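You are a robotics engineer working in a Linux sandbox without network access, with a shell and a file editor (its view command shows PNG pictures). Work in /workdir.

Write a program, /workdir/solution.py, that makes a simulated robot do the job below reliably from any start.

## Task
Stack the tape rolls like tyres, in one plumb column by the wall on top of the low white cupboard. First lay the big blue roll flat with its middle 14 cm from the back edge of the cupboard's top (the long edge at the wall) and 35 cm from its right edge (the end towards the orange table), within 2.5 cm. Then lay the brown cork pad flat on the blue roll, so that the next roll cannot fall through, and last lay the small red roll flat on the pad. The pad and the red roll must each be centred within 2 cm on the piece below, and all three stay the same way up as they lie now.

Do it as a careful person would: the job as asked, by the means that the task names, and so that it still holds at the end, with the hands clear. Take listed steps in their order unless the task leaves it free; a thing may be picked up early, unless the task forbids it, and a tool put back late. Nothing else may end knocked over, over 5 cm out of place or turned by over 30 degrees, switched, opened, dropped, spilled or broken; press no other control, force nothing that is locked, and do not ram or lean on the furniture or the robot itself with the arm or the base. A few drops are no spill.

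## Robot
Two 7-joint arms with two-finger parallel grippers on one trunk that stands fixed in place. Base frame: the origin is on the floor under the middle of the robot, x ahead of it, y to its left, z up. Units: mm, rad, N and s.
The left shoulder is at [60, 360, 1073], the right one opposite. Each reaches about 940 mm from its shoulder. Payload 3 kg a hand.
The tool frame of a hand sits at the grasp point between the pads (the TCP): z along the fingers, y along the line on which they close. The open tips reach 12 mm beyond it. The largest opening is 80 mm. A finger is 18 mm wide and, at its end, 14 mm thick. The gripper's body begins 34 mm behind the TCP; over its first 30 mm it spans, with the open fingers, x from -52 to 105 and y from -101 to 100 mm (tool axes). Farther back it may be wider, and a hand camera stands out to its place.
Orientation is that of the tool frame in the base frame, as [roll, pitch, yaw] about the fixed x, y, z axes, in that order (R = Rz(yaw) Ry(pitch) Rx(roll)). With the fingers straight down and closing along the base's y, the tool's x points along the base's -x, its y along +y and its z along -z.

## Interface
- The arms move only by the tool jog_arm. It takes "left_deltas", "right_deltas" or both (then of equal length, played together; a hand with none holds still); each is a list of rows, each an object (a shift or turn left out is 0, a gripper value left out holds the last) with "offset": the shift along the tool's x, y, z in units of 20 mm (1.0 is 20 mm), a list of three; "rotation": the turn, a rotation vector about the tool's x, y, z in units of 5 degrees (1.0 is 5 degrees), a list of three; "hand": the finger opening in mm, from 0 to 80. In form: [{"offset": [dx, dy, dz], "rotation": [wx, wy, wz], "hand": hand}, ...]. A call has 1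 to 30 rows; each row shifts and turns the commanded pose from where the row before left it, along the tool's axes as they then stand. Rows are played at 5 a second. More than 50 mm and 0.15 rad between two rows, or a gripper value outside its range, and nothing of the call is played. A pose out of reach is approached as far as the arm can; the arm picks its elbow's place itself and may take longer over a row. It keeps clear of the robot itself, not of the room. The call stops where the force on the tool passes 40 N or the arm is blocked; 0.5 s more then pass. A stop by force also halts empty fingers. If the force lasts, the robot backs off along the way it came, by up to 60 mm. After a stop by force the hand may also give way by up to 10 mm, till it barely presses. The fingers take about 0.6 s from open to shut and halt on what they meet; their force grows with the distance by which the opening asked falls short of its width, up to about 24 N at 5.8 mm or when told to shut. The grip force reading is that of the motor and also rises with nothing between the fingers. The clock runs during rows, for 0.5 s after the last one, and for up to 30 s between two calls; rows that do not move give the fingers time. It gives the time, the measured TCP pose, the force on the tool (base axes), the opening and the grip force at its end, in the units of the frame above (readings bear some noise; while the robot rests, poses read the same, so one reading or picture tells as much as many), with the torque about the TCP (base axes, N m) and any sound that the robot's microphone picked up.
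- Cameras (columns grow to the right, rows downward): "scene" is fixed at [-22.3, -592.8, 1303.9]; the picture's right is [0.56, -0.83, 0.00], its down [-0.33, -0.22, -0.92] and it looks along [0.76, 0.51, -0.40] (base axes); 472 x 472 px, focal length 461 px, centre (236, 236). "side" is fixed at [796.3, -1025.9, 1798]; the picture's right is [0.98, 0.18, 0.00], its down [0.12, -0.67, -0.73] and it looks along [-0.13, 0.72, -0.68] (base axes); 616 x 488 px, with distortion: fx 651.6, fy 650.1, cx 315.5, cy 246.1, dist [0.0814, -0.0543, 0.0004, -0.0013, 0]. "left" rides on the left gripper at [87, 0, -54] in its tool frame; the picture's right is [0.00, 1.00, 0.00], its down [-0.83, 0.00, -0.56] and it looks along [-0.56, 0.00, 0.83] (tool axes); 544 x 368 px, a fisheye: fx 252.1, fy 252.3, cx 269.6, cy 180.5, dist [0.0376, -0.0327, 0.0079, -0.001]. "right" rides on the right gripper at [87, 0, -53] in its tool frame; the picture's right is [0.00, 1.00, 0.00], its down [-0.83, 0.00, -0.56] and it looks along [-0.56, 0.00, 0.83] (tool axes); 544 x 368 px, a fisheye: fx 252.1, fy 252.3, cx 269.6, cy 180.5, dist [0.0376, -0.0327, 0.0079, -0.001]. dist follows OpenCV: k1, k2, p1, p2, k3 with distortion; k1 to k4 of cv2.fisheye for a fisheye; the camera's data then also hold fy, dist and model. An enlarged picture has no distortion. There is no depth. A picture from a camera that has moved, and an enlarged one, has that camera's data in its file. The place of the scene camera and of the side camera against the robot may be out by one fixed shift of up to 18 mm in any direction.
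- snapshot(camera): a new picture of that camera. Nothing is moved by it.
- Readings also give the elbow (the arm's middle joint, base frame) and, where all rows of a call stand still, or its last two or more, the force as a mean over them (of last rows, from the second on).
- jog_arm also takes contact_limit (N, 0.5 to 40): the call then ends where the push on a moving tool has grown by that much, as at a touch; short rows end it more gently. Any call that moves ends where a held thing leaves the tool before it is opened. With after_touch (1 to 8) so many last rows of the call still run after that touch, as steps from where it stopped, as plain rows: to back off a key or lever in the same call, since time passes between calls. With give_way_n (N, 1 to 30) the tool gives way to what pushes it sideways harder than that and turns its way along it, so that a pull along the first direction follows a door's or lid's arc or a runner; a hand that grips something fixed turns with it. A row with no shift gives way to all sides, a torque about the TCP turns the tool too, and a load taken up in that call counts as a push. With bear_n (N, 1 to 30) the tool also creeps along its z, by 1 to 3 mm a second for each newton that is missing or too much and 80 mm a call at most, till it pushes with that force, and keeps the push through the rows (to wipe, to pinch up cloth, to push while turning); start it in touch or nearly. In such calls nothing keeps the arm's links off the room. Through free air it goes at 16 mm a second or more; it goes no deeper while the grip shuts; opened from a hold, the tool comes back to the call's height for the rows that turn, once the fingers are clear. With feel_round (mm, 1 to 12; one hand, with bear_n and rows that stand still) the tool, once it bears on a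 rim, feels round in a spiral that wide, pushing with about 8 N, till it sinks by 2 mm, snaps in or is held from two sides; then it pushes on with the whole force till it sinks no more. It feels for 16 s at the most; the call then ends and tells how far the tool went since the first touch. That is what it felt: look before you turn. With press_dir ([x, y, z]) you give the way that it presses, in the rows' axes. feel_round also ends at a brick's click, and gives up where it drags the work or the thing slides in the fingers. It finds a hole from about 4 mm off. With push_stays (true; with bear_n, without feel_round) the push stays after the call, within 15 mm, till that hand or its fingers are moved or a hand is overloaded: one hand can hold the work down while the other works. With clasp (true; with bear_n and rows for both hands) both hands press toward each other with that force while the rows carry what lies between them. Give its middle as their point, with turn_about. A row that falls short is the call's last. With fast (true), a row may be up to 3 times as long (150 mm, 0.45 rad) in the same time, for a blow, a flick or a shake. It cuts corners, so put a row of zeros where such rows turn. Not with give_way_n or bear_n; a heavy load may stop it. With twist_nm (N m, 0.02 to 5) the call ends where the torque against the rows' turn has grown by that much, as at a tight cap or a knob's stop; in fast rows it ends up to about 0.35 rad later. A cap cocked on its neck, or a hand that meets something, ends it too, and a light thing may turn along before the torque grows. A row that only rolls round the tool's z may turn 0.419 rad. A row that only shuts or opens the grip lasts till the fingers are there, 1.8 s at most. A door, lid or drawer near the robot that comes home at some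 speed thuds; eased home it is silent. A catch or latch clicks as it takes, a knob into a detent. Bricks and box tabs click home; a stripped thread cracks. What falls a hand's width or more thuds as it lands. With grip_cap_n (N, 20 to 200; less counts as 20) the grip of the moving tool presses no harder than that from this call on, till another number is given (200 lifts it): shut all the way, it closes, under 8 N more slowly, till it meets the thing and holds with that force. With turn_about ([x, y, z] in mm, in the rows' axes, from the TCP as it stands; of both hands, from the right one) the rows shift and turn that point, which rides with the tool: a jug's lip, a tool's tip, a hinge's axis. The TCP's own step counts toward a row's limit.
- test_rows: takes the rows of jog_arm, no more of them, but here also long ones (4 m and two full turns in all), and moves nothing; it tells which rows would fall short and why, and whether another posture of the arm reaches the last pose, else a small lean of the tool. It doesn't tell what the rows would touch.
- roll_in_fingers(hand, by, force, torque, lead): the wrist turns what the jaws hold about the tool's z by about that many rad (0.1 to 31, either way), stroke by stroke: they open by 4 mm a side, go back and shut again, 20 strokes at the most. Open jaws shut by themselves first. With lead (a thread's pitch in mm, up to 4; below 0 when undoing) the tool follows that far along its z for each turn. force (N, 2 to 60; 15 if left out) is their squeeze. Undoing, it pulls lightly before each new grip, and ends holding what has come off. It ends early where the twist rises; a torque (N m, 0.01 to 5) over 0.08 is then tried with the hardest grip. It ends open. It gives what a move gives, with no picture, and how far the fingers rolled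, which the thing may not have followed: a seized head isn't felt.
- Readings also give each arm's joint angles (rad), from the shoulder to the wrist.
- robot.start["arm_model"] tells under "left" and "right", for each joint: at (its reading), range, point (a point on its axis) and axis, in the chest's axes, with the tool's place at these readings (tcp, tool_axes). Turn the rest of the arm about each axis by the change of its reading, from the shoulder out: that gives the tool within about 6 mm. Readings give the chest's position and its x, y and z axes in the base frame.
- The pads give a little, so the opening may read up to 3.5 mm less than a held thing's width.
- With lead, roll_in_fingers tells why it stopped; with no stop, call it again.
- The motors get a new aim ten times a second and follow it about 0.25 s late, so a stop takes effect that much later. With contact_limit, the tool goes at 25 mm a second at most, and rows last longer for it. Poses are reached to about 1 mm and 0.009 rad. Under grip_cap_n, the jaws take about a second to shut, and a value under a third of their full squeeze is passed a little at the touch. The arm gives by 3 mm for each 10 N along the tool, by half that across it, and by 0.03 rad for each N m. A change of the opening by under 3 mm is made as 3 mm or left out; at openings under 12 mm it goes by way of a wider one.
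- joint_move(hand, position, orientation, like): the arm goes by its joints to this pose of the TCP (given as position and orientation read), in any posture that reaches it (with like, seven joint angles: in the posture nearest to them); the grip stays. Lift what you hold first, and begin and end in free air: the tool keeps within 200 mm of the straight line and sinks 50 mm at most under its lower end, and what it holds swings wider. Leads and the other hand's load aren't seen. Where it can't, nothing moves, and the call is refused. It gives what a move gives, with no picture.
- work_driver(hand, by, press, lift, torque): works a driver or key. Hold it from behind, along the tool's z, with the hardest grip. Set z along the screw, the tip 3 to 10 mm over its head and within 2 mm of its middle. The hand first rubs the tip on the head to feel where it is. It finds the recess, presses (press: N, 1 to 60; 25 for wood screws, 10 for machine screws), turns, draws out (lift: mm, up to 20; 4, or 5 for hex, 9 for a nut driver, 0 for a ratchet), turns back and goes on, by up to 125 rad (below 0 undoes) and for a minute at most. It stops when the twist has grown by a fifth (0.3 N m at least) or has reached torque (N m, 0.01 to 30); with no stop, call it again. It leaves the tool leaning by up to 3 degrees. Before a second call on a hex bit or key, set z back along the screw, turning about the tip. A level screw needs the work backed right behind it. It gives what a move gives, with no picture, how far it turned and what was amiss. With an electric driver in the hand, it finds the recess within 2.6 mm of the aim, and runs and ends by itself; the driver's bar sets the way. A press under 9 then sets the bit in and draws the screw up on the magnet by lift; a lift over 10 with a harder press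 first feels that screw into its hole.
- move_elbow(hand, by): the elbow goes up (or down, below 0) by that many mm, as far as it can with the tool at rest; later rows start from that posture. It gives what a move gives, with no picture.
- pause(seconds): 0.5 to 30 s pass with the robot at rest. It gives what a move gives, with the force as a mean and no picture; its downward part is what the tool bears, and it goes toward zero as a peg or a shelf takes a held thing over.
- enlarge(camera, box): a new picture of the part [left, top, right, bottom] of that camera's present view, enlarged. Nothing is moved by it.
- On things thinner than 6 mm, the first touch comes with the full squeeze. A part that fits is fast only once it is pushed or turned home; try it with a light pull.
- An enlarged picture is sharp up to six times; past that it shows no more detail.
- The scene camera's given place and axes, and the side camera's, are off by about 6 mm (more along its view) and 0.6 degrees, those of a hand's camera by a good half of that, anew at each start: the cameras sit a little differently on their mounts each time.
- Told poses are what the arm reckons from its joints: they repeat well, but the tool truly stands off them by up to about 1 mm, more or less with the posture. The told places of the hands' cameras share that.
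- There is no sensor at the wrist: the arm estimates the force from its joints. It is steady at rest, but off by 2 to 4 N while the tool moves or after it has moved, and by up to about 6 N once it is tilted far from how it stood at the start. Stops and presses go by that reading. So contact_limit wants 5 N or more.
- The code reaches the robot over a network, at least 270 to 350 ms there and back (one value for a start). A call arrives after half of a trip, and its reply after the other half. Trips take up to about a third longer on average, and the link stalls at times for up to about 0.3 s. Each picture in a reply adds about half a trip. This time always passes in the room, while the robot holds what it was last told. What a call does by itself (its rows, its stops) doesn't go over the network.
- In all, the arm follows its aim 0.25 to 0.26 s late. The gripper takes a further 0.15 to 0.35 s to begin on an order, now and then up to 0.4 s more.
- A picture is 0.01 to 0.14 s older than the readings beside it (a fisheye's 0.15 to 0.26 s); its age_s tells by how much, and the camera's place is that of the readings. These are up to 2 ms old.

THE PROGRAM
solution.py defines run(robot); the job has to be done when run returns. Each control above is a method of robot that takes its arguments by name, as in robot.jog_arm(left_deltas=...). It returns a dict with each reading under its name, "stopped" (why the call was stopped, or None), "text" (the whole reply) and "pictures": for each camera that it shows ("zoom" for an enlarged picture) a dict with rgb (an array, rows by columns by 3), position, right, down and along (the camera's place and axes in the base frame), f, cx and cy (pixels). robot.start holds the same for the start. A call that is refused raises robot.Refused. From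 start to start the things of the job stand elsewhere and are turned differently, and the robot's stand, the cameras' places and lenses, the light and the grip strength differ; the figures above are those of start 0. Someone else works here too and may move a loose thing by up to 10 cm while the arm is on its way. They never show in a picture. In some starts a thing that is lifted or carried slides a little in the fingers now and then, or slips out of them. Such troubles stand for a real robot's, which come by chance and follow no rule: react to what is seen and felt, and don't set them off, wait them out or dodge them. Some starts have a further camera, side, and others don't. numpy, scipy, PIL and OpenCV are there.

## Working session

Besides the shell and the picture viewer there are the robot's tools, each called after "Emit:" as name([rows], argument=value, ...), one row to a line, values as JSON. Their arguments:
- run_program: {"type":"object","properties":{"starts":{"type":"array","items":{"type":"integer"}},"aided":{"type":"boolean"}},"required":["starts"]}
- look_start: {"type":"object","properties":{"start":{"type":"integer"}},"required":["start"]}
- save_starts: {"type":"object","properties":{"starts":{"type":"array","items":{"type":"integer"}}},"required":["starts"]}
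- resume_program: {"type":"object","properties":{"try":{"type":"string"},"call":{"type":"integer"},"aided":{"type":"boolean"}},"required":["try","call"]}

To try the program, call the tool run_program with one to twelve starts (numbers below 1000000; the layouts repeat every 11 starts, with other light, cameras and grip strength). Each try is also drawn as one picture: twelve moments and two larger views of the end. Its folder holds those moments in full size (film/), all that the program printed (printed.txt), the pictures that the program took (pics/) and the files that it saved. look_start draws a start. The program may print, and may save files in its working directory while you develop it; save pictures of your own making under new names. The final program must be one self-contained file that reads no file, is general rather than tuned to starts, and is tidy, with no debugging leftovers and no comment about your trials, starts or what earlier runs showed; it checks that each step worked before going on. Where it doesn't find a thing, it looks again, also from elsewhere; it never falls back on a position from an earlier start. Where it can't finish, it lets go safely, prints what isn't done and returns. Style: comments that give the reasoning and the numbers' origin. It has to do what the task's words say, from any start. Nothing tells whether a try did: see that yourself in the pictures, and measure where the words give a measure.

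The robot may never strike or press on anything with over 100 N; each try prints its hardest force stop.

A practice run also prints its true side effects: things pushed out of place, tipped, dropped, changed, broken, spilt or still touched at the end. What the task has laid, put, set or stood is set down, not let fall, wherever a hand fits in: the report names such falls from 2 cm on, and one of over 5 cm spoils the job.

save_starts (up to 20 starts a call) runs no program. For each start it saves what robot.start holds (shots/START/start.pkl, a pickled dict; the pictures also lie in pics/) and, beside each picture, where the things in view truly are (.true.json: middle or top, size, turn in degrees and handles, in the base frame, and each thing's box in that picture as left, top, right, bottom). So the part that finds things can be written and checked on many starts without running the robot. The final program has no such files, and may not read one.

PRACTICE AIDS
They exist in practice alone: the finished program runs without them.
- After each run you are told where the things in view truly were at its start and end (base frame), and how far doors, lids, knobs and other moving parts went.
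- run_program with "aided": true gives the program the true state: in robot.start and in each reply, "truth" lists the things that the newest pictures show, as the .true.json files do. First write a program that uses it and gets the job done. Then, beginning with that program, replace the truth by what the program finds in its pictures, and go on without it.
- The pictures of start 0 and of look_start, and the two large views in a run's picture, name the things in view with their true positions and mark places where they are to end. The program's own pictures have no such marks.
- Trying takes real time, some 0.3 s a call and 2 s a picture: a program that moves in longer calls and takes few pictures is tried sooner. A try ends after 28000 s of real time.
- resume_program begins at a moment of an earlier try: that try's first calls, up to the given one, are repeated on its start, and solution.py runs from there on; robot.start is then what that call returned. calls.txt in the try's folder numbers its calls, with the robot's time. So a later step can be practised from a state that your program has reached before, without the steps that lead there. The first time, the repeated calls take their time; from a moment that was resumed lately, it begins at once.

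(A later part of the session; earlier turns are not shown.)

View /workdir/dev/m.png

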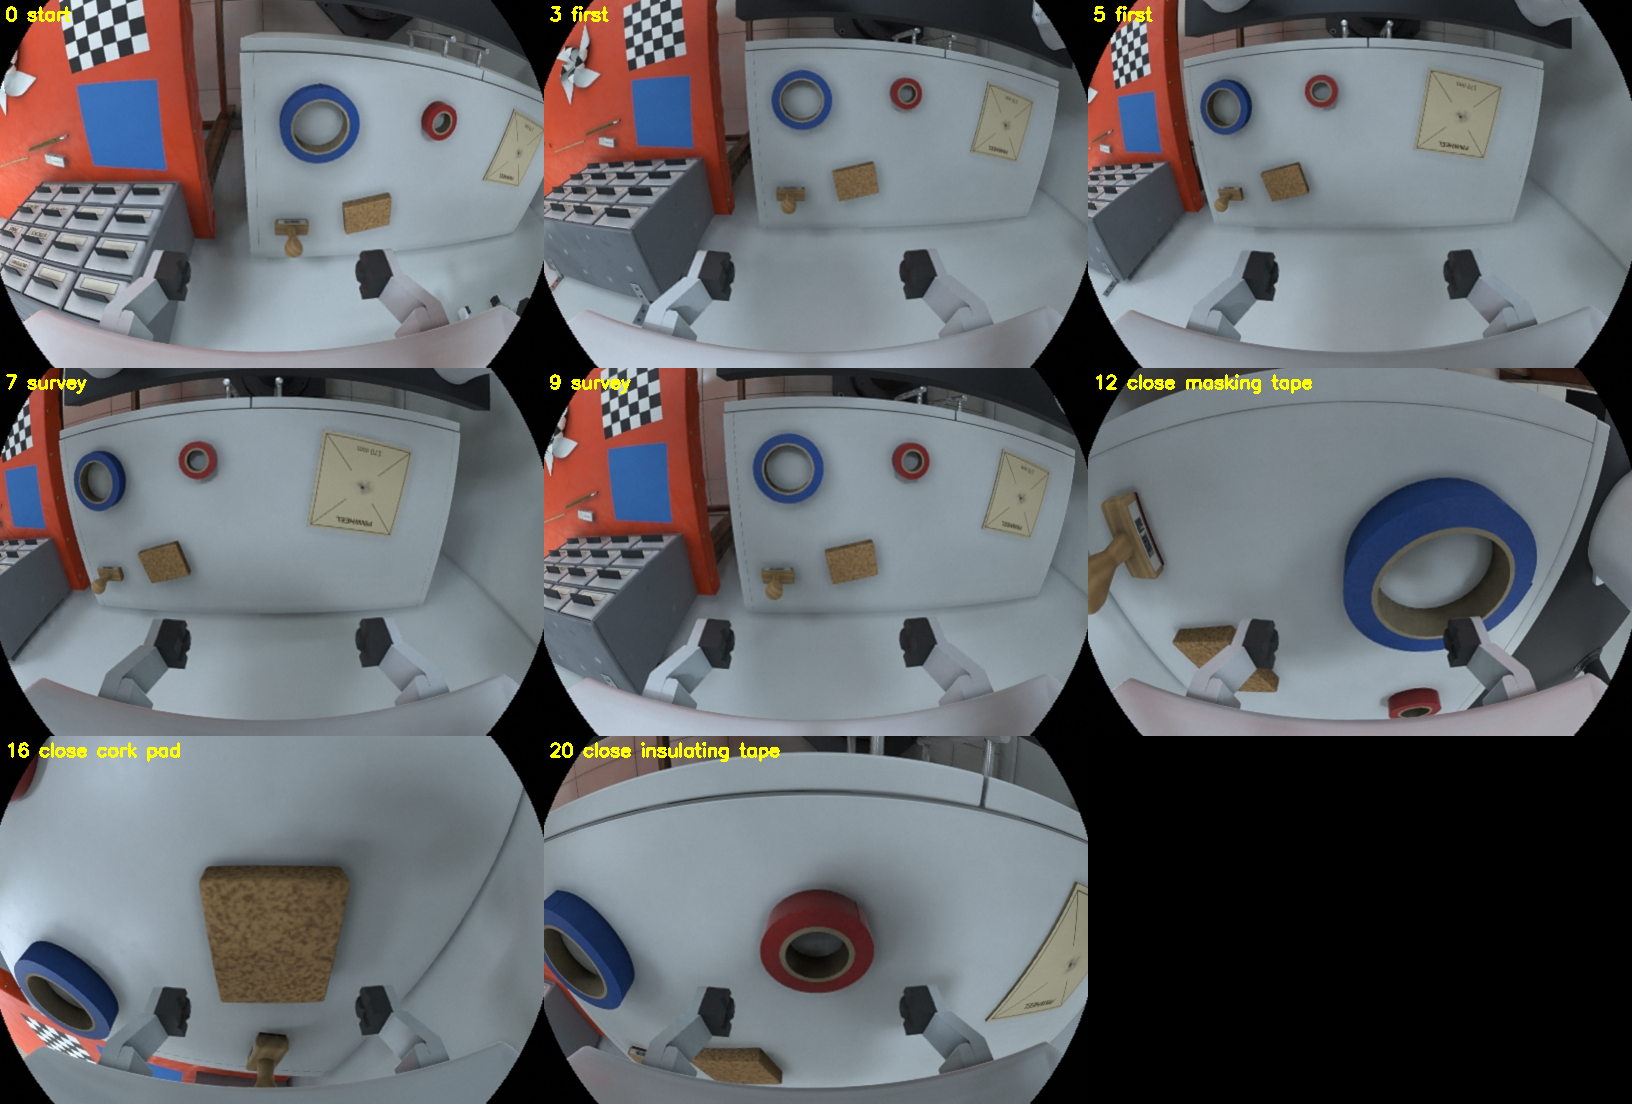

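View /workdir/dev/m_right.png

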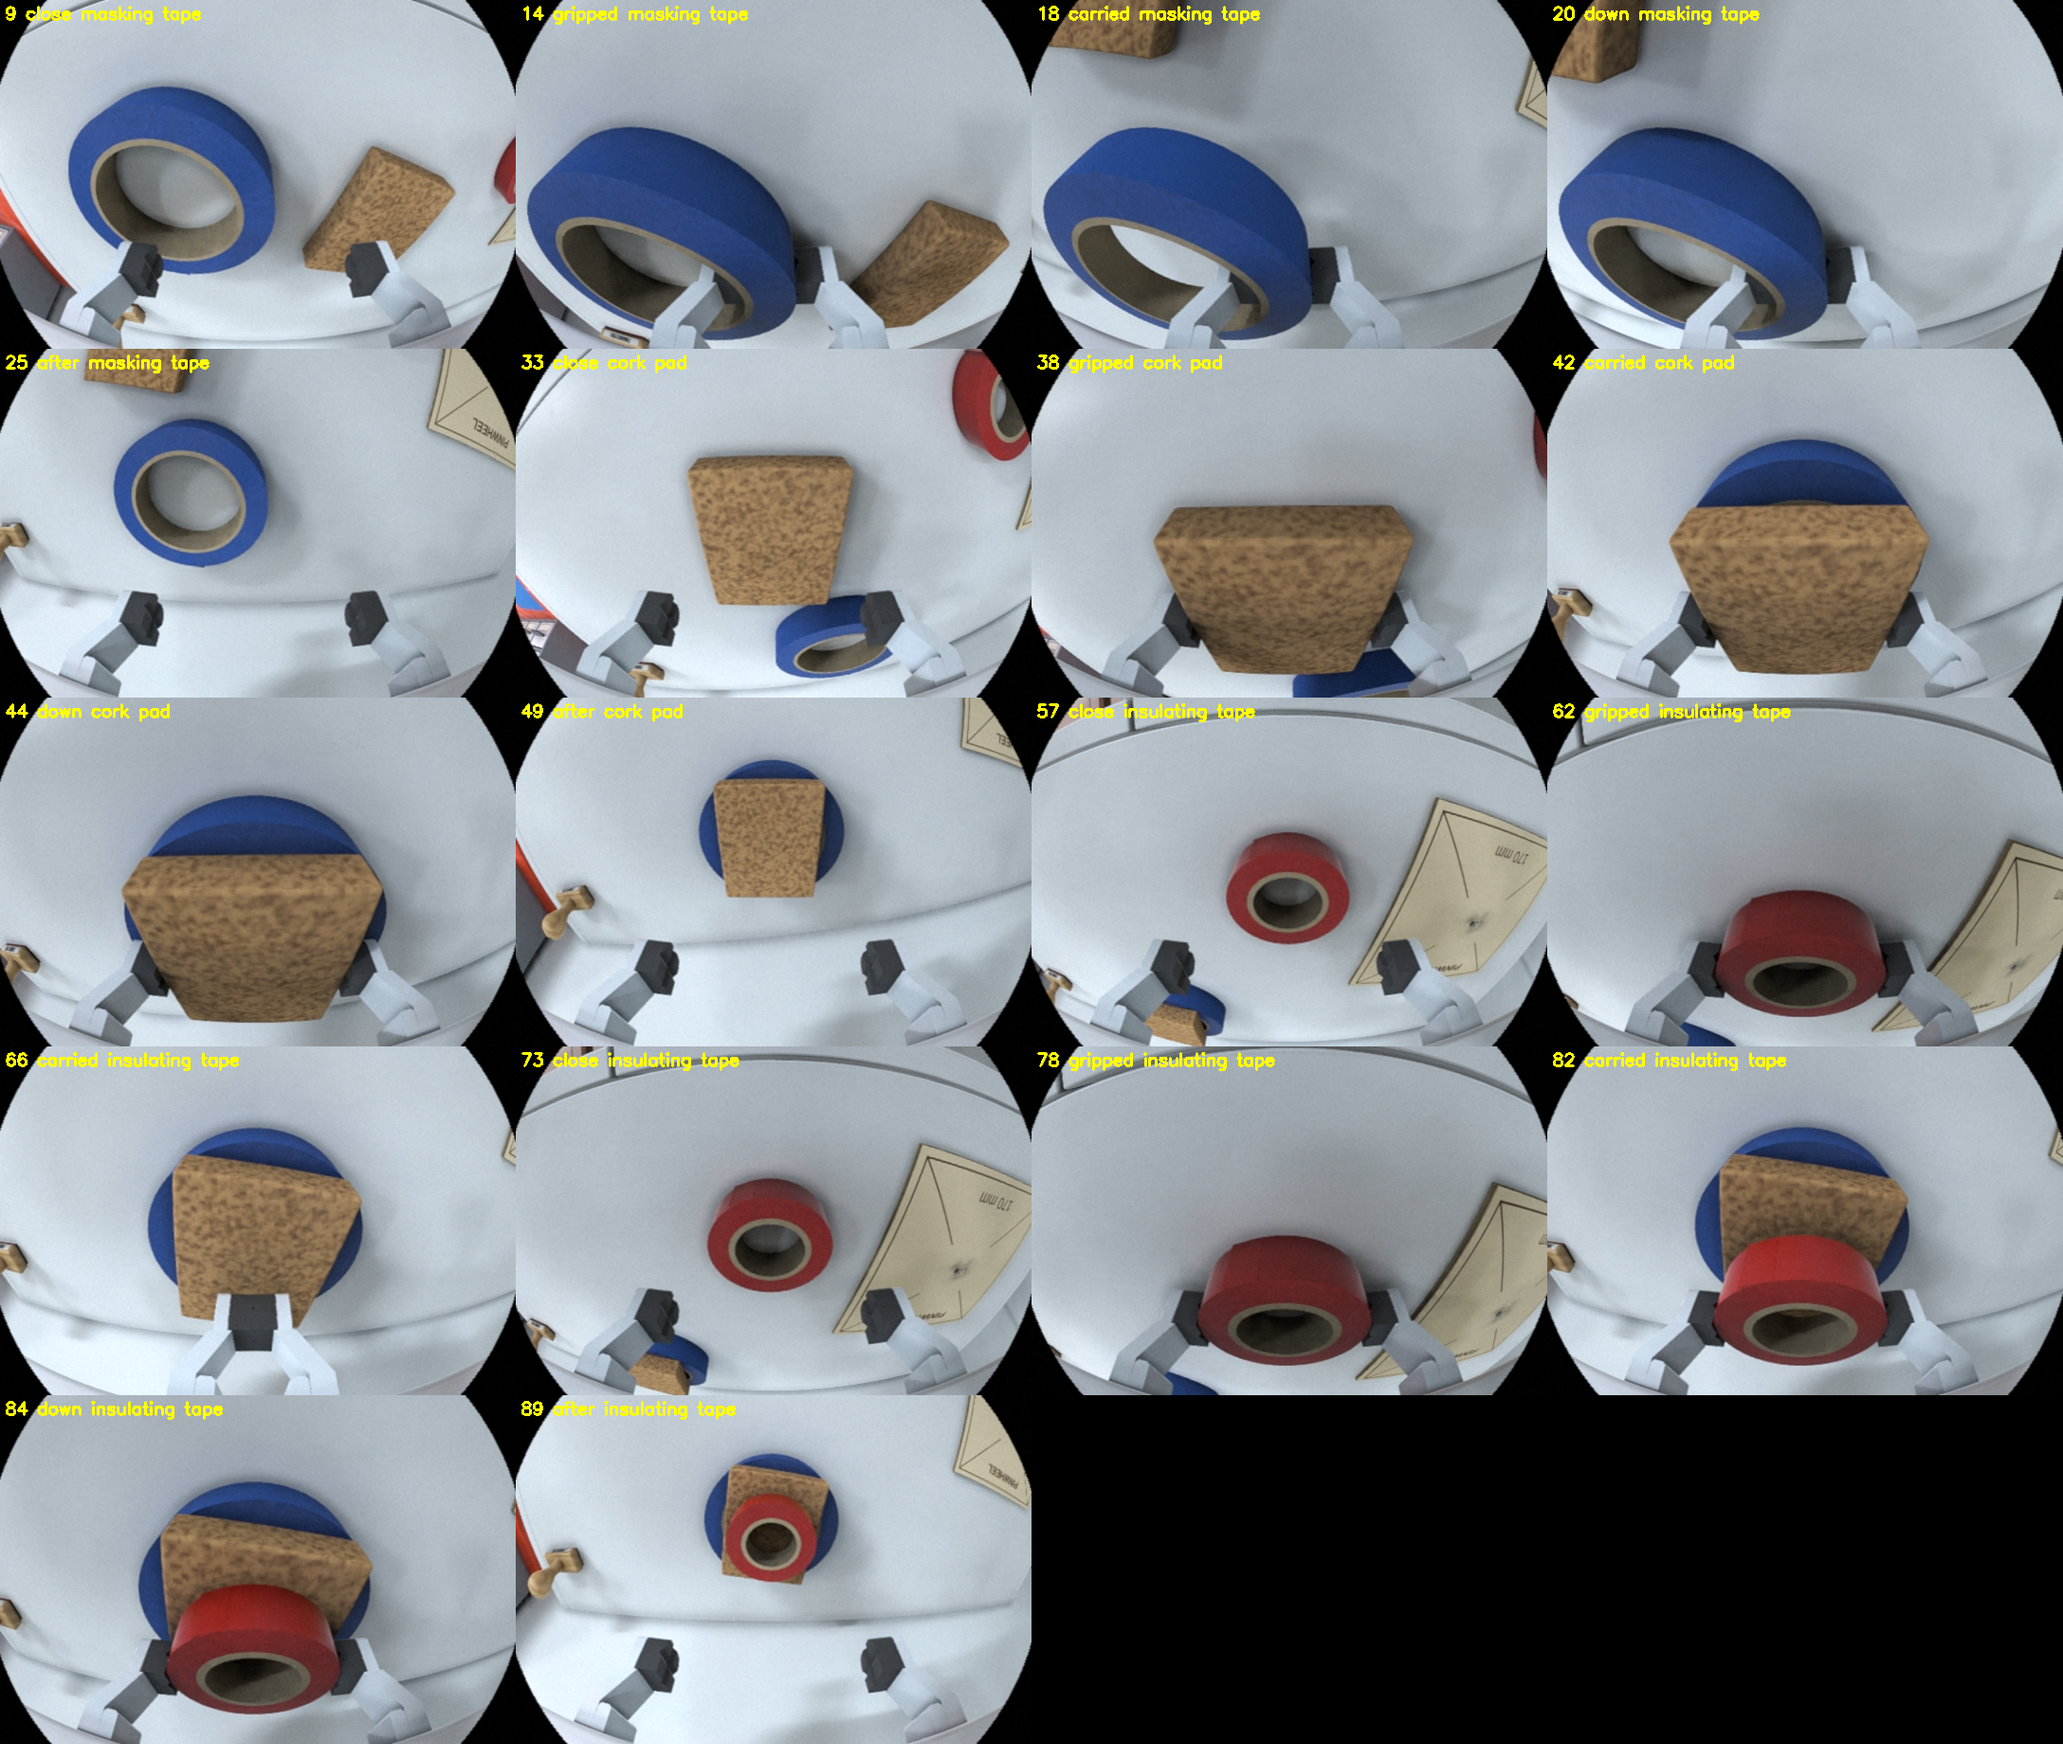

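```bash
mkdir -p /workdir/dev && cd /workdir && cat > dev/data.py <<'EOF'
import pickle,glob,numpy as np
from scipy.spatial.transform import Rotation as Ro
NAMES=('masking tape','cork pad','insulating tape')
def shots(run):
    """[(tag,picture,tool 4x4,opening,truth)] of a logged run"""
    log=pickle.load(open(run+'/log.pkl','rb')); out=[]; last=None; T={}
    for tag,r in log:
        if 'right_position' in r: last=r
        for t in r.get('truth',[]) or []: T[t['name']]=t
        if 'right' in r.get('pictures',{}):
            M=np.eye(4); M[:3,3]=last['right_position']; M[:3,:3]=Ro.from_euler('xyz',last['right_orientation']).as_matrix()
            out.append((tag,r['pictures']['right'],M,last['right_grip_width'],dict(T)))
    return out
RUNS5=sorted(glob.glob('/workdir/runs/005_*'),key=lambda s:int(s.split('start')[1]))
RUNS3=sorted(glob.glob('/workdir/runs/003_*'))
EOF
cat > dev/t_fing.py <<'EOF'
import sys; sys.path.insert(0,'dev')
from data import *
import cv2
np.set_printoptions(precision=1,suppress=True,linewidth=200)
def pads(rgb):
    g=cv2.GaussianBlur(rgb.max(2).astype(np.float32),(0,0),1)
    out=[]
    for cx in (155,388):
        x0,y0=cx-45,235
        w=g[y0:y0+95,x0:x0+90]
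        lo,hi=np.percentile(w,8),np.percentile(w,70)
        m=(w<(lo+hi)/2).astype(np.uint8)
        m=cv2.morphologyEx(m,cv2.MORPH_OPEN,np.ones((7,7),np.uint8))
        n,l,st,c=cv2.connectedComponentsWithStats(m)
        if n<2: out+= [0,0,0]; continue
        k=1+np.argmax(st[1:,4]); out+=[c[k,0]+x0,c[k,1]+y0,st[k,4]]
    return np.array(out)
for run in RUNS5:
    print(run)
    for tag,p,M,w,T in shots(run):
        print('   ',tag[:12].ljust(12),pads(p['rgb']),w)
print({k:(v if k!='rgb' else v.shape) for k,v in p.items()})
EOF
python dev/t_fing.py | head -70;  python dev/t_fing.py | tail -1
```

```text
/workdir/runs/005_start5
    start        [ 154.5  294.4 2650.   382.4  281.6 1674. ] 79.9
    first        [ 129.   256.9 1946.   382.7  281.2 1640. ] 79.9
    first        [ 164.4  283.4 1671.   382.6  281.4 1656. ] 79.9
    survey       [ 163.6  283.8 1749.   382.3  281.4 1659. ] 79.9
    survey       [ 125.   258.  1636.   382.7  281.2 1635. ] 79.9
    close maskin [ 164.7  283.3 1641.   378.1  281.2 2340. ] 79.9
    close cork p [ 164.4  283.7 1674.   383.4  282.3 1723. ] 79.9
    close insula [ 164.9  283.8 1707.   382.5  281.5 1678. ] 79.9
/workdir/runs/005_start22
    start        [ 168.6  261.3 1966.   369.7  268.3 1485. ] 80.0
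    first        [ 163.6  268.1 1487.   369.4  268.6 1480. ] 80.0
    first        [ 155.9  276.5 2044.   369.7  268.7 1524. ] 80.0
    survey       [ 163.5  267.1 1467.   370.2  268.4 1519. ] 80.0
    survey       [ 162.2  267.5 1545.   369.5  268.3 1483. ] 80.0
    close maskin [ 163.1  267.4 1478.   367.5  260.4 2303. ] 80.0
    close cork p [ 152.4  263.6 2356.   369.3  268.5 1507. ] 80.0
    close insula [ 163.6  267.1 1479.   369.8  268.  1508. ] 80.0
/workdir/runs/005_start23
    start        [ 157.3  264.1 2121.   375.1  271.5 1700. ] 80.1
    first        [ 145.5  262.2 2674.   375.   271.2 1697. ] 80.1
    first        [ 155.4  270.6 1721.   375.3  271.5 1714. ] 80.1
    survey       [ 154.2  271.1 1844.   375.   271.1 1737. ] 80.1
    survey       [ 145.   263.1 2571.   375.   271.1 1702. ] 80.1
    close maskin [ 167.9  283.1 2910.   371.9  262.  2752. ] 80.1
    close cork p [ 154.9  270.6 1726.   371.   280.8 2325. ] 80.1
    close insula [ 155.3  270.9 1724.   375.1  271.3 1728. ] 80.1
/workdir/runs/005_start24
    start        [ 173.1  270.3 3053.   372.9  269.2 1619. ] 80.0
    first        [ 163.1  278.  3143.   372.5  269.3 1624. ] 80.0
    first        [ 158.3  270.2 1643.   373.2  269.1 1630. ] 80.0
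    survey       [ 157.2  271.  1754.   372.8  269.4 1642. ] 80.0
    survey       [ 145.6  262.  2726.   372.9  269.3 1617. ] 80.0
    close maskin [ 163.3  280.1 2546.   370.   260.8 2526. ] 80.0
    close cork p [ 157.7  270.7 1704.   373.   268.8 1651. ] 80.0
    close insula [ 157.2  271.8 1781.   371.   260.3 2471. ] 80.0
/workdir/runs/005_start25
    start        [ 171.   270.8 2013.   373.9  268.5 1536. ] 80.0
    first        [ 148.   260.2 2888.   373.8  268.7 1525. ] 80.0
    first        [ 164.8  268.7 1545.   374.1  268.6 1530. ] 80.0
    survey       [ 164.   268.8 1605.   374.   268.5 1551. ] 80.0
    survey       [ 165.2  267.9 1565.   373.9  268.4 1534. ] 80.0
    close maskin [ 165.1  268.2 1533.   371.8  259.3 2691. ] 80.0
    close cork p [ 164.9  268.8 1541.   374.1  269.  1586. ] 80.0
    close insula [ 167.4  272.  1808.   373.9  268.4 1545. ] 80.0
/workdir/runs/005_start26
    start        [ 150.8  262.4 3822.   375.3  275.2 1468. ] 79.9
    first        [ 127.2  257.1 1792.   375.2  275.3 1469. ] 79.9
    first        [ 167.8  277.6 1538.   375.5  275.2 1483. ] 79.9
    survey       [ 158.   288.5 2444.   375.6  275.1 1491. ] 79.9
    survey       [ 128.9  256.7 1922.   375.3  275.2 1463. ] 79.9
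    close maskin [ 168.8  276.9 1477.   372.3  262.1 2985. ] 79.9
    close cork p [ 173.3  278.3 1946.   375.7  274.9 1500. ] 79.9
    close insula [ 168.   277.  1502.   375.2  275.3 1504. ] 79.9
/workdir/runs/005_start27
    start        [ 141.4  283.1 2642.   367.6  274.1 1668. ] 80.0
    first        [ 142.9  263.1 2562.   367.7  273.7 1634. ] 80.0
    first        [ 150.8  272.9 1726.   367.7  273.8 1651. ] 80.0
    survey       [ 149.1  273.8 1878.   367.5  273.6 1668. ] 80.0
    survey       [ 151.6  272.  1652.   367.7  273.8 1639. ] 80.0
    close maskin [ 151.7  271.9 1628.   366.6  277.3 2068. ] 80.0
    close cork p [ 151.6  272.2 1638.   367.9  274.5 1670. ] 80.0
    close insula [ 151.4  272.6 1652.   367.6  273.9 1663. ] 80.0
/workdir/runs/005_start28
    start        [ 146.2  260.5 2680.   363.7  272.1 1490. ] 80.0
    first        [ 145.4  260.5 2733.   363.5  272.  1483. ] 80.0
    first        [ 157.1  270.3 1499.   363.8  272.1 1490. ] 80.0
    survey       [ 154.8  272.2 1724.   363.5  272.1 1513. ] 80.0
    survey       [ 157.3  270.1 1507.   363.7  272.  1472. ] 80.0
    close maskin [ 157.4  270.  1493.   364.3  262.9 2392. ] 80.0
{'position': array([ 284.7, -107.3,  914.3]), 'right': array([0., 1., 0.]), 'down': array([ 0.8, -0. ,  0.6]), 'along': array([ 0.6,  0. , -0.8]), 'f': 252.1, 'cx': 269.6, 'cy': 180.5, 'fy': 252.3, 'dist': array([ 0., -0.,  0., -0.]), 'model': 'fisheye', 'age_s': 0.167, 'rgb': (368, 544, 3)}
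```

```bash
cd /workdir && cat > dev/t_fing2.py <<'EOF'
import sys; sys.path.insert(0,'dev')
from data import *
import cv2
np.set_printoptions(precision=1,suppress=True,linewidth=200)
def pads(rgbs):
    gs=[cv2.GaussianBlur(r.max(2).astype(np.float32),(0,0),1) for r in rgbs]
    g=np.max([g/np.median(g[100:330,150:400]) for g in gs],axis=0)
    out=[]
    for cx in (160,374):
        x0,y0=cx-50,225
        w=g[y0:y0+100,x0:x0+100]
        lo,hi=np.percentile(w,6),np.percentile(w,60)
        m=(w<(lo+hi)/2).astype(np.uint8)
        m=cv2.morphologyEx(m,cv2.MORPH_OPEN,np.ones((7,7),np.uint8))
        n,l,st,c=cv2.connectedComponentsWithStats(m)
        if n<2: out+= [0,0,0]; continue
        k=1+np.argmax(st[1:,4]); out+=[c[k,0]+x0,c[k,1]+y0,st[k,4]]
    return np.array(out)
if __name__=='__main__':
    A=[]
    for run in RUNS5:
        S=shots(run)
        a=pads([s[1]['rgb'] for s in S[:3]]); A.append(a)
        print(run[-8:],a,pads([s[1]['rgb'] for s in S[:5]])-a)
    print(np.mean(A,0),np.std(A,0))
    p=S[0][1]; print(p['dist'].tolist())
EOF
python dev/t_fing2.py
```

```text
5_start5 [ 165.   283.2 1633.   382.6  281.3 1632. ] [ 0.  0.  0. -0.  0. -1.]
_start22 [ 163.7  267.4 1476.   369.4  268.6 1480. ] [-0.2 -0.5  3.   0.  -0.  -1. ]
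_start23 [ 155.8  270.5 1694.   375.1  271.5 1687. ] [-0.  0.  1.  0.  0.  0.]
_start24 [ 158.6  270.2 1616.   372.7  269.1 1608. ] [-0. -0. -1.  0.  0.  0.]
_start25 [ 165.3  268.7 1502.   373.8  268.5 1502. ] [0. 0. 0. 0. 0. 0.]
_start26 [ 168.5  277.3 1493.   375.3  275.2 1466. ] [-0. -0.  3.  0.  0.  0.]
_start27 [ 151.5  272.1 1638.   367.7  273.8 1629. ] [ 0. -0.  1.  0. -0.  4.]
_start28 [ 157.2  270.2 1484.   363.6  272.  1486. ] [-0.  0.  1.  0.  0.  0.]
_start29 [ 164.1  282.4 1475.   370.7  281.7 1466. ] [-0.1  0.  -6.   0.   0.  -2. ]
_start30 [ 173.4  274.5 1368.   372.5  272.9 1357. ] [0. 0. 0. 0. 0. 0.]
_start31 [ 161.5  278.7 1661.   380.5  277.6 1684. ] [0. 0. 3. 0. 0. 0.]
_start32 [ 170.8  276.3 1587.   383.9  274.4 1585. ] [-0.  0.  1. -0. -0.  1.]
[ 162.9  274.3 1552.2  374.   273.9 1548.5] [ 6.1  5.1 94.6  5.8  4.3 98.7]
[0.0376, -0.0327, 0.0079, -0.001]
```

```bash
cd /workdir && cat > dev/t_col.py <<'EOF'
import sys; sys.path.insert(0,'dev')
from data import *
import cv2
np.set_printoptions(precision=2,suppress=True,linewidth=220)
def proj(p,P):
    R=np.column_stack([p['right'],p['down'],p['along']]); q=(P-p['position'])@R
    r=np.hypot(q[:,0],q[:,1]); th=np.arctan2(r,q[:,2]); k=p['dist']
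    td=th*(1+k[0]*th**2+k[1]*th**4+k[2]*th**6+k[3]*th**8)
    return np.c_[p['f']*td*q[:,0]/r+p['cx'],p['fy']*td*q[:,1]/r+p['cy']]
def white(rgb):
    f=rgb[::4,::4].reshape(-1,3).astype(float); mx=f.max(1); 
    sat=1-f.min(1)/np.maximum(mx,1)
    ok=(sat<0.3)&(mx>np.percentile(mx,40))&(mx<252)
    return np.median(f[ok],0)
def feats(c,w):
    c=c/w; s=c.sum(1)+1e-6
    hsv=cv2.cvtColor(c[None].astype(np.float32),cv2.COLOR_RGB2HSV)[0]
    hsv[:,0]=(hsv[:,0]+60)%360-60
    return hsv
rng=np.random.default_rng(0)
for run in RUNS5+RUNS3:
    S=shots(run)
    for tag,p,M,w,T in S:
        if tag!='survey': continue
        wb=white(p['rgb']); line=f'{run[-7:]} {wb} '
        for n in NAMES+('square plywood template','rubber stamp'):
            t=T[n]; c=np.array(t['centre']); a=rng.uniform(0,6.28,200)
            if n==NAMES[0]: P=c+np.c_[49*np.cos(a),49*np.sin(a),0*a+12.5]
            elif n==NAMES[2]: P=c+np.c_[26*np.cos(a),26*np.sin(a),0*a+9.5]
            elif n=='rubber stamp': P=c+np.c_[rng.uniform(-6,6,200),rng.uniform(-20,20,200),0*a-20]
            else: r=rng.uniform(0,25 if n==NAMES[1] else 70,200); P=c+np.c_[r*np.cos(a),r*np.sin(a),0*a+t['size'][2]/2]
            u=proj(p,P).round().astype(int).clip(0,[543,367]); col=cv2.GaussianBlur(p['rgb'],(0,0),0.8)[u[:,1],u[:,0]].astype(float)
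            h=feats(col,wb); m=np.median(h,0)
            line+=f'| {n[:4]} {m[0]:.0f} {m[1]:.2f} {m[2]:.2f} '
        print(line); break
EOF
python dev/t_col.py
```

```text
_start5 [163. 170. 166.] | mask 222 0.59 0.64 | cork 30 0.48 0.89 | insu 2 0.65 0.77 | squa 40 0.25 1.00 | rubb 32 0.45 0.74 
start22 [117. 118. 111.] | mask 222 0.57 0.67 | cork 30 0.54 1.19 | insu 2 0.61 0.76 | squa 40 0.25 1.05 | rubb 32 0.45 0.65 
start23 [174. 176. 168.] | mask 223 0.56 0.69 | cork 30 0.48 0.90 | insu 2 0.62 0.69 | squa 38 0.22 1.11 | rubb 31 0.48 0.71 
start24 [162. 173. 183.] | mask 222 0.56 0.68 | cork 31 0.47 0.86 | insu 2 0.50 0.73 | squa 41 0.23 1.05 | rubb 33 0.44 0.69 
start25 [190. 202. 200.] | mask 224 0.53 0.71 | cork 31 0.47 0.80 | insu 0 0.60 0.67 | squa 38 0.21 1.12 | rubb 32 0.44 0.74 
start26 [191. 195. 191.] | mask 223 0.50 0.76 | cork 30 0.48 0.82 | insu 1 0.59 0.77 | squa 39 0.22 1.09 | rubb 32 0.45 0.79 
start27 [186. 171. 159.] | mask 223 0.54 0.63 | cork 30 0.49 0.90 | insu 2 0.65 0.76 | squa 39 0.23 0.99 | rubb 30 0.51 0.74 
start28 [170. 175. 165.] | mask 222 0.57 0.72 | cork 30 0.48 0.89 | insu 1 0.56 0.85 | squa 38 0.22 1.09 | rubb 31 0.47 0.69 
start29 [159. 164. 156.] | mask 222 0.60 0.62 | cork 31 0.48 0.87 | insu 1 0.53 0.80 | squa 41 0.24 1.06 | rubb 32 0.47 0.79 
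start30 [135.  146.  150.5] | mask 224 0.46 0.64 | cork 30 0.49 0.74 | insu -1 0.43 0.80 | squa 39 0.22 1.08 | rubb 33 0.45 0.68 
start31 [154. 162. 164.] | mask 223 0.57 0.82 | cork 30 0.48 0.84 | insu 0 0.65 0.70 | squa 39 0.22 1.08 | rubb 32 0.46 0.79 
start32 [155. 155. 148.] | mask 222 0.57 0.67 | cork 30 0.49 0.82 | insu 1 0.64 0.82 | squa 39 0.23 1.07 | rubb 32 0.48 0.74 
_start0 [211. 223. 233.] | mask 222 0.59 0.73 | cork 31 0.47 0.83 | insu 3 0.45 0.66 | squa 39 0.24 0.94 | rubb 32 0.46 0.73 
_start1 [159. 158. 151.] | mask 223 0.55 0.62 | cork 31 0.49 0.88 | insu 3 0.62 0.74 | squa 41 0.23 1.04 | rubb 31 0.48 0.69 
start10 [182. 184. 180.] | mask 220 0.62 0.81 | cork 31 0.48 0.91 | insu 2 0.70 0.91 | squa 43 0.20 0.95 | rubb 31 0.53 0.92 
```

```bash
cd /workdir && cat > dev/vis.py <<'EOF'
import cv2
import numpy as np
from scipy import ndimage
from scipy.spatial.transform import Rotation

UP = np.array([0.0, 0.0, 1.0])


def unit(v):
    return v / np.linalg.norm(v, axis=-1, keepdims=True)


def pose(position=(0, 0, 0), turn=(0, 0, 0)):
    """A 4 x 4 pose from a position and a rotation vector or matrix."""
    out = np.eye(4)
    out[:3, 3] = position
    out[:3, :3] = turn if np.ndim(turn) == 2 else cv2.Rodrigues(np.array(turn, float))[0]
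    return out


def apply(frame, points):
    return points @ frame[:3, :3].T + frame[:3, 3]


def nudged(frame, change):
    """The pose shifted, and turned about its own origin, along the base axes."""
    return pose(frame[:3, 3] + change[:3], pose(turn=change[3:])[:3, :3] @ frame[:3, :3])


def circle(radius, z, count=36):
    a = np.arange(count) * 2 * np.pi / count
    return np.column_stack([radius * np.cos(a), radius * np.sin(a), np.full(count, z)])


def box(xs, ys, zs):
    return np.array([(x, y, z) for x in xs for y in ys for z in zs], float)


class Piece:
    def __init__(self, name, size, hues, saturation, core=0.0):
        self.name, self.size, self.hues, self.saturation, self.core = name, np.array(size, float), hues, saturation, core
        x, y, z = self.size / 2
        self.height = 2 * z
        if core:
            self.corners = np.vstack([circle(x, z), circle(x, -z)])
            self.radius = x
        else:
            self.corners = np.vstack([box((a - x, x - a), (b - y, y - b), (c - z, z - c))
                                      for a, b, c in 1.5 * (1 - np.eye(3))])
            self.radius = np.hypot(x, y)


BLUE = Piece("blue roll", (112, 112, 25), (200, 250), 0.27, core=41.0)
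PAD = Piece("cork pad", (90, 70, 18), (17, 42), 0.34)
RED = Piece("red roll", (62, 62, 19), (-30, 14), 0.27, core=19.0)
PIECES = (BLUE, PAD, RED)
EDGE_BIAS = 0.5


def finger(opening, side):
    y = opening / 2
    return np.vstack([box((-10, 10), (y - 1, y + 15), (13,)), box((-12, 12), (y - 1, y + 22), (-14,)),
                      box((-14, 14), (y + 8, y + 42), (-36,))]) * (1, side, 1)


class Lens:
    def __init__(self, picture):
        self.focal = np.array([picture["f"], picture["fy"]])
        self.centre = np.array([picture["cx"], picture["cy"]])
        self.terms = np.append(picture["dist"][::-1], 1.0)
        rows, columns = picture["rgb"].shape[:2]
        spot = (np.dstack(np.meshgrid(np.arange(columns), np.arange(rows))) - self.centre) / self.focal
        radius = np.linalg.norm(spot, axis=2) + 1e-9
        table = np.linspace(0, 1.4, 1400)
        angle = np.interp(radius, self.bend(table), table)
        self.rays = np.dstack([spot * (np.sin(angle) / radius)[..., None], np.cos(angle)])

    def bend(self, angle):
        return angle * np.polyval(self.terms, angle ** 2)

    def pixels(self, points):
        radius = np.hypot(points[..., 0], points[..., 1]) + 1e-9
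        angle = np.minimum(np.arctan2(radius, points[..., 2]), 1.4)
        return points[..., :2] * (self.bend(angle) / radius)[..., None] * self.focal + self.centre


class View:
    def __init__(self, picture, lens, tool, opening, mount):
        self.lens, self.tool, self.rgb = lens, tool, picture["rgb"]
        self.camera = tool @ mount
        self.eye = self.camera[:3, 3]
        self.rays = lens.rays @ self.camera[:3, :3].T
        in_tool = lens.rays @ mount[:3, :3].T
        # the image circle, the body, the fingers
        hidden = (lens.rays[..., 2] < np.cos(1.07)) | (in_tool[..., 0] < -3.0 * in_tool[..., 2])
        hidden = hidden.astype(np.uint8)
        for side in (-1, 1):
            outline = self.pixels(apply(tool, finger(opening, side))).round().astype(np.int32)
            cv2.fillConvexPoly(hidden, cv2.convexHull(outline), 1)
        hidden[[0, -1]] = hidden[:, [0, -1]] = 1
        self.clear = cv2.dilate(hidden, np.ones((5, 5), np.uint8)) == 0
        rgb = cv2.GaussianBlur(self.rgb.astype(np.float32), (0, 0), 0.7)
        sample = rgb[self.clear]
        value = sample.max(1)
        pale = (sample.min(1) > 0.7 * value) & (value > np.percentile(value, 40))
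        self.white = np.median(sample[pale], axis=0) if pale.sum() > 500 else np.full(3, 170, np.float32)
        hue, self.saturation, self.value = cv2.split(cv2.cvtColor(rgb / self.white, cv2.COLOR_RGB2HSV))
        hue = (hue + 60) % 360 - 60
        self.masks = {}
        for piece in PIECES:
            mask = (hue > piece.hues[0]) & (hue < piece.hues[1]) & (self.saturation > piece.saturation) & (self.value > 0.08)
            mask = ndimage.binary_opening(ndimage.binary_closing(mask, np.ones((3, 3))), np.ones((3, 3)))
            self.masks[piece] = mask

    def pixels(self, points):
        return self.lens.pixels((points - self.eye) @ self.camera[:3, :3])

    def outside(self, corners, rays):
        """By how many pixels each ray passes outside a convex body's outline."""
        towards = unit(corners - self.eye)
        axis = unit(towards.mean(0))
        across = unit(np.cross(axis, self.camera[:3, 1]))
        flat = towards @ np.column_stack([across, np.cross(axis, across)]) / (towards @ axis)[:, None]
        ring = towards[cv2.convexHull(flat.astype(np.float32), returnPoints=False)[:, 0]]
        normals = unit(np.cross(np.roll(ring, -1, axis=0), ring))
        return (rays @ normals.T).max(-1) * self.lens.focal[0]

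    def off_colour(self, piece, where, rays):
        off = self.outside(apply(where, piece.corners), rays)
        if piece.core:
            off = np.maximum(off, -self.outside(apply(where, circle(piece.core, piece.height / 2)), rays))
        return off

    def around(self, piece, where, margin):
        towards = where[:3, 3] - self.eye
        reach = min((piece.radius + margin) / np.linalg.norm(towards), 0.95)
        return self.clear & (self.rays @ unit(towards) > np.sqrt(1 - reach ** 2))

    def edge_rays(self, piece, where):
        mask = self.masks[piece]
        rays = self.rays[mask & ~ndimage.binary_erosion(mask) & self.around(piece, where, 25)]
        return rays[::len(rays) // 250 + 1]

    def agreement(self, piece, where):
        near = self.around(piece, where, 15)
        near[::2] = near[:, ::2] = False
        seen = self.masks[piece][near]
        covered = np.any([self.masks[other][near] for other in PIECES if other is not piece], axis=0)
        off = self.off_colour(piece, where, self.rays[near])
        return np.array([np.sum(seen & (off < 1)), np.sum(seen & (off >= 1) | ~seen & ~covered & (off < -1.5))])


def fit(piece, views, guess, spread, scales=(8, 6, 4, 3, 2, 1.5, 1, 1, 1)):
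    edges = [(view, view.edge_rays(piece, guess)) for view in views]

    def misses(change):
        where = nudged(guess, change)
        return np.concatenate([view.off_colour(piece, where, rays) for view, rays in edges]) + EDGE_BIAS

    change, steps = np.zeros(6), np.array([0.3, 0.3, 0.3, 0.006, 0.006, 0.006])
    prior = np.diag(1 / np.square(spread))
    for scale in scales:
        miss = misses(change)
        slope = np.column_stack([(misses(change + step) - miss) / step.sum() for step in np.diag(steps)])
        weighted = slope.T / (1 + (miss / scale) ** 2) ** 2 / (3 * scale) ** 2
        change -= np.linalg.solve(weighted @ slope + prior, weighted @ miss + prior @ change)
    return nudged(guess, change), misses(change)
EOF
cat > dev/t_mask.py <<'EOF'
import sys; sys.path.insert(0,'dev')
from data import *
from vis import *
run=sys.argv[1]; keys=sys.argv[3:]; ims=[]
S=shots(run); lens=Lens(S[0][1])
for tag,p,M,w,T in S:
    if keys and not any(k in tag for k in keys): continue
    mount=np.linalg.inv(M)@pose(p['position'],np.column_stack([p['right'],p['down'],p['along']]))
    v=View(p,lens,M,w,mount)
    im=p['rgb'].copy(); im[~v.clear]=(im[~v.clear]*[0.5,1,0.5]).astype(np.uint8)+np.array([0,0,0],np.uint8)
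    for pc,c in zip(PIECES,((0,255,255),(255,255,0),(255,0,255))):
        m=v.masks[pc]; im[m&~ndimage.binary_erosion(m)]=c
    ims.append(im[...,::-1])
cols=int(sys.argv[2]); 
while len(ims)%cols: ims.append(ims[0]*0)
cv2.imwrite('dev/m.png',np.vstack([np.hstack(ims[i:i+cols]) for i in range(0,len(ims),cols)]))
EOF
python dev/t_mask.py runs/003_start1 3 survey close gripped 'after ins' 'after cork'
```

```text
(no output)
```

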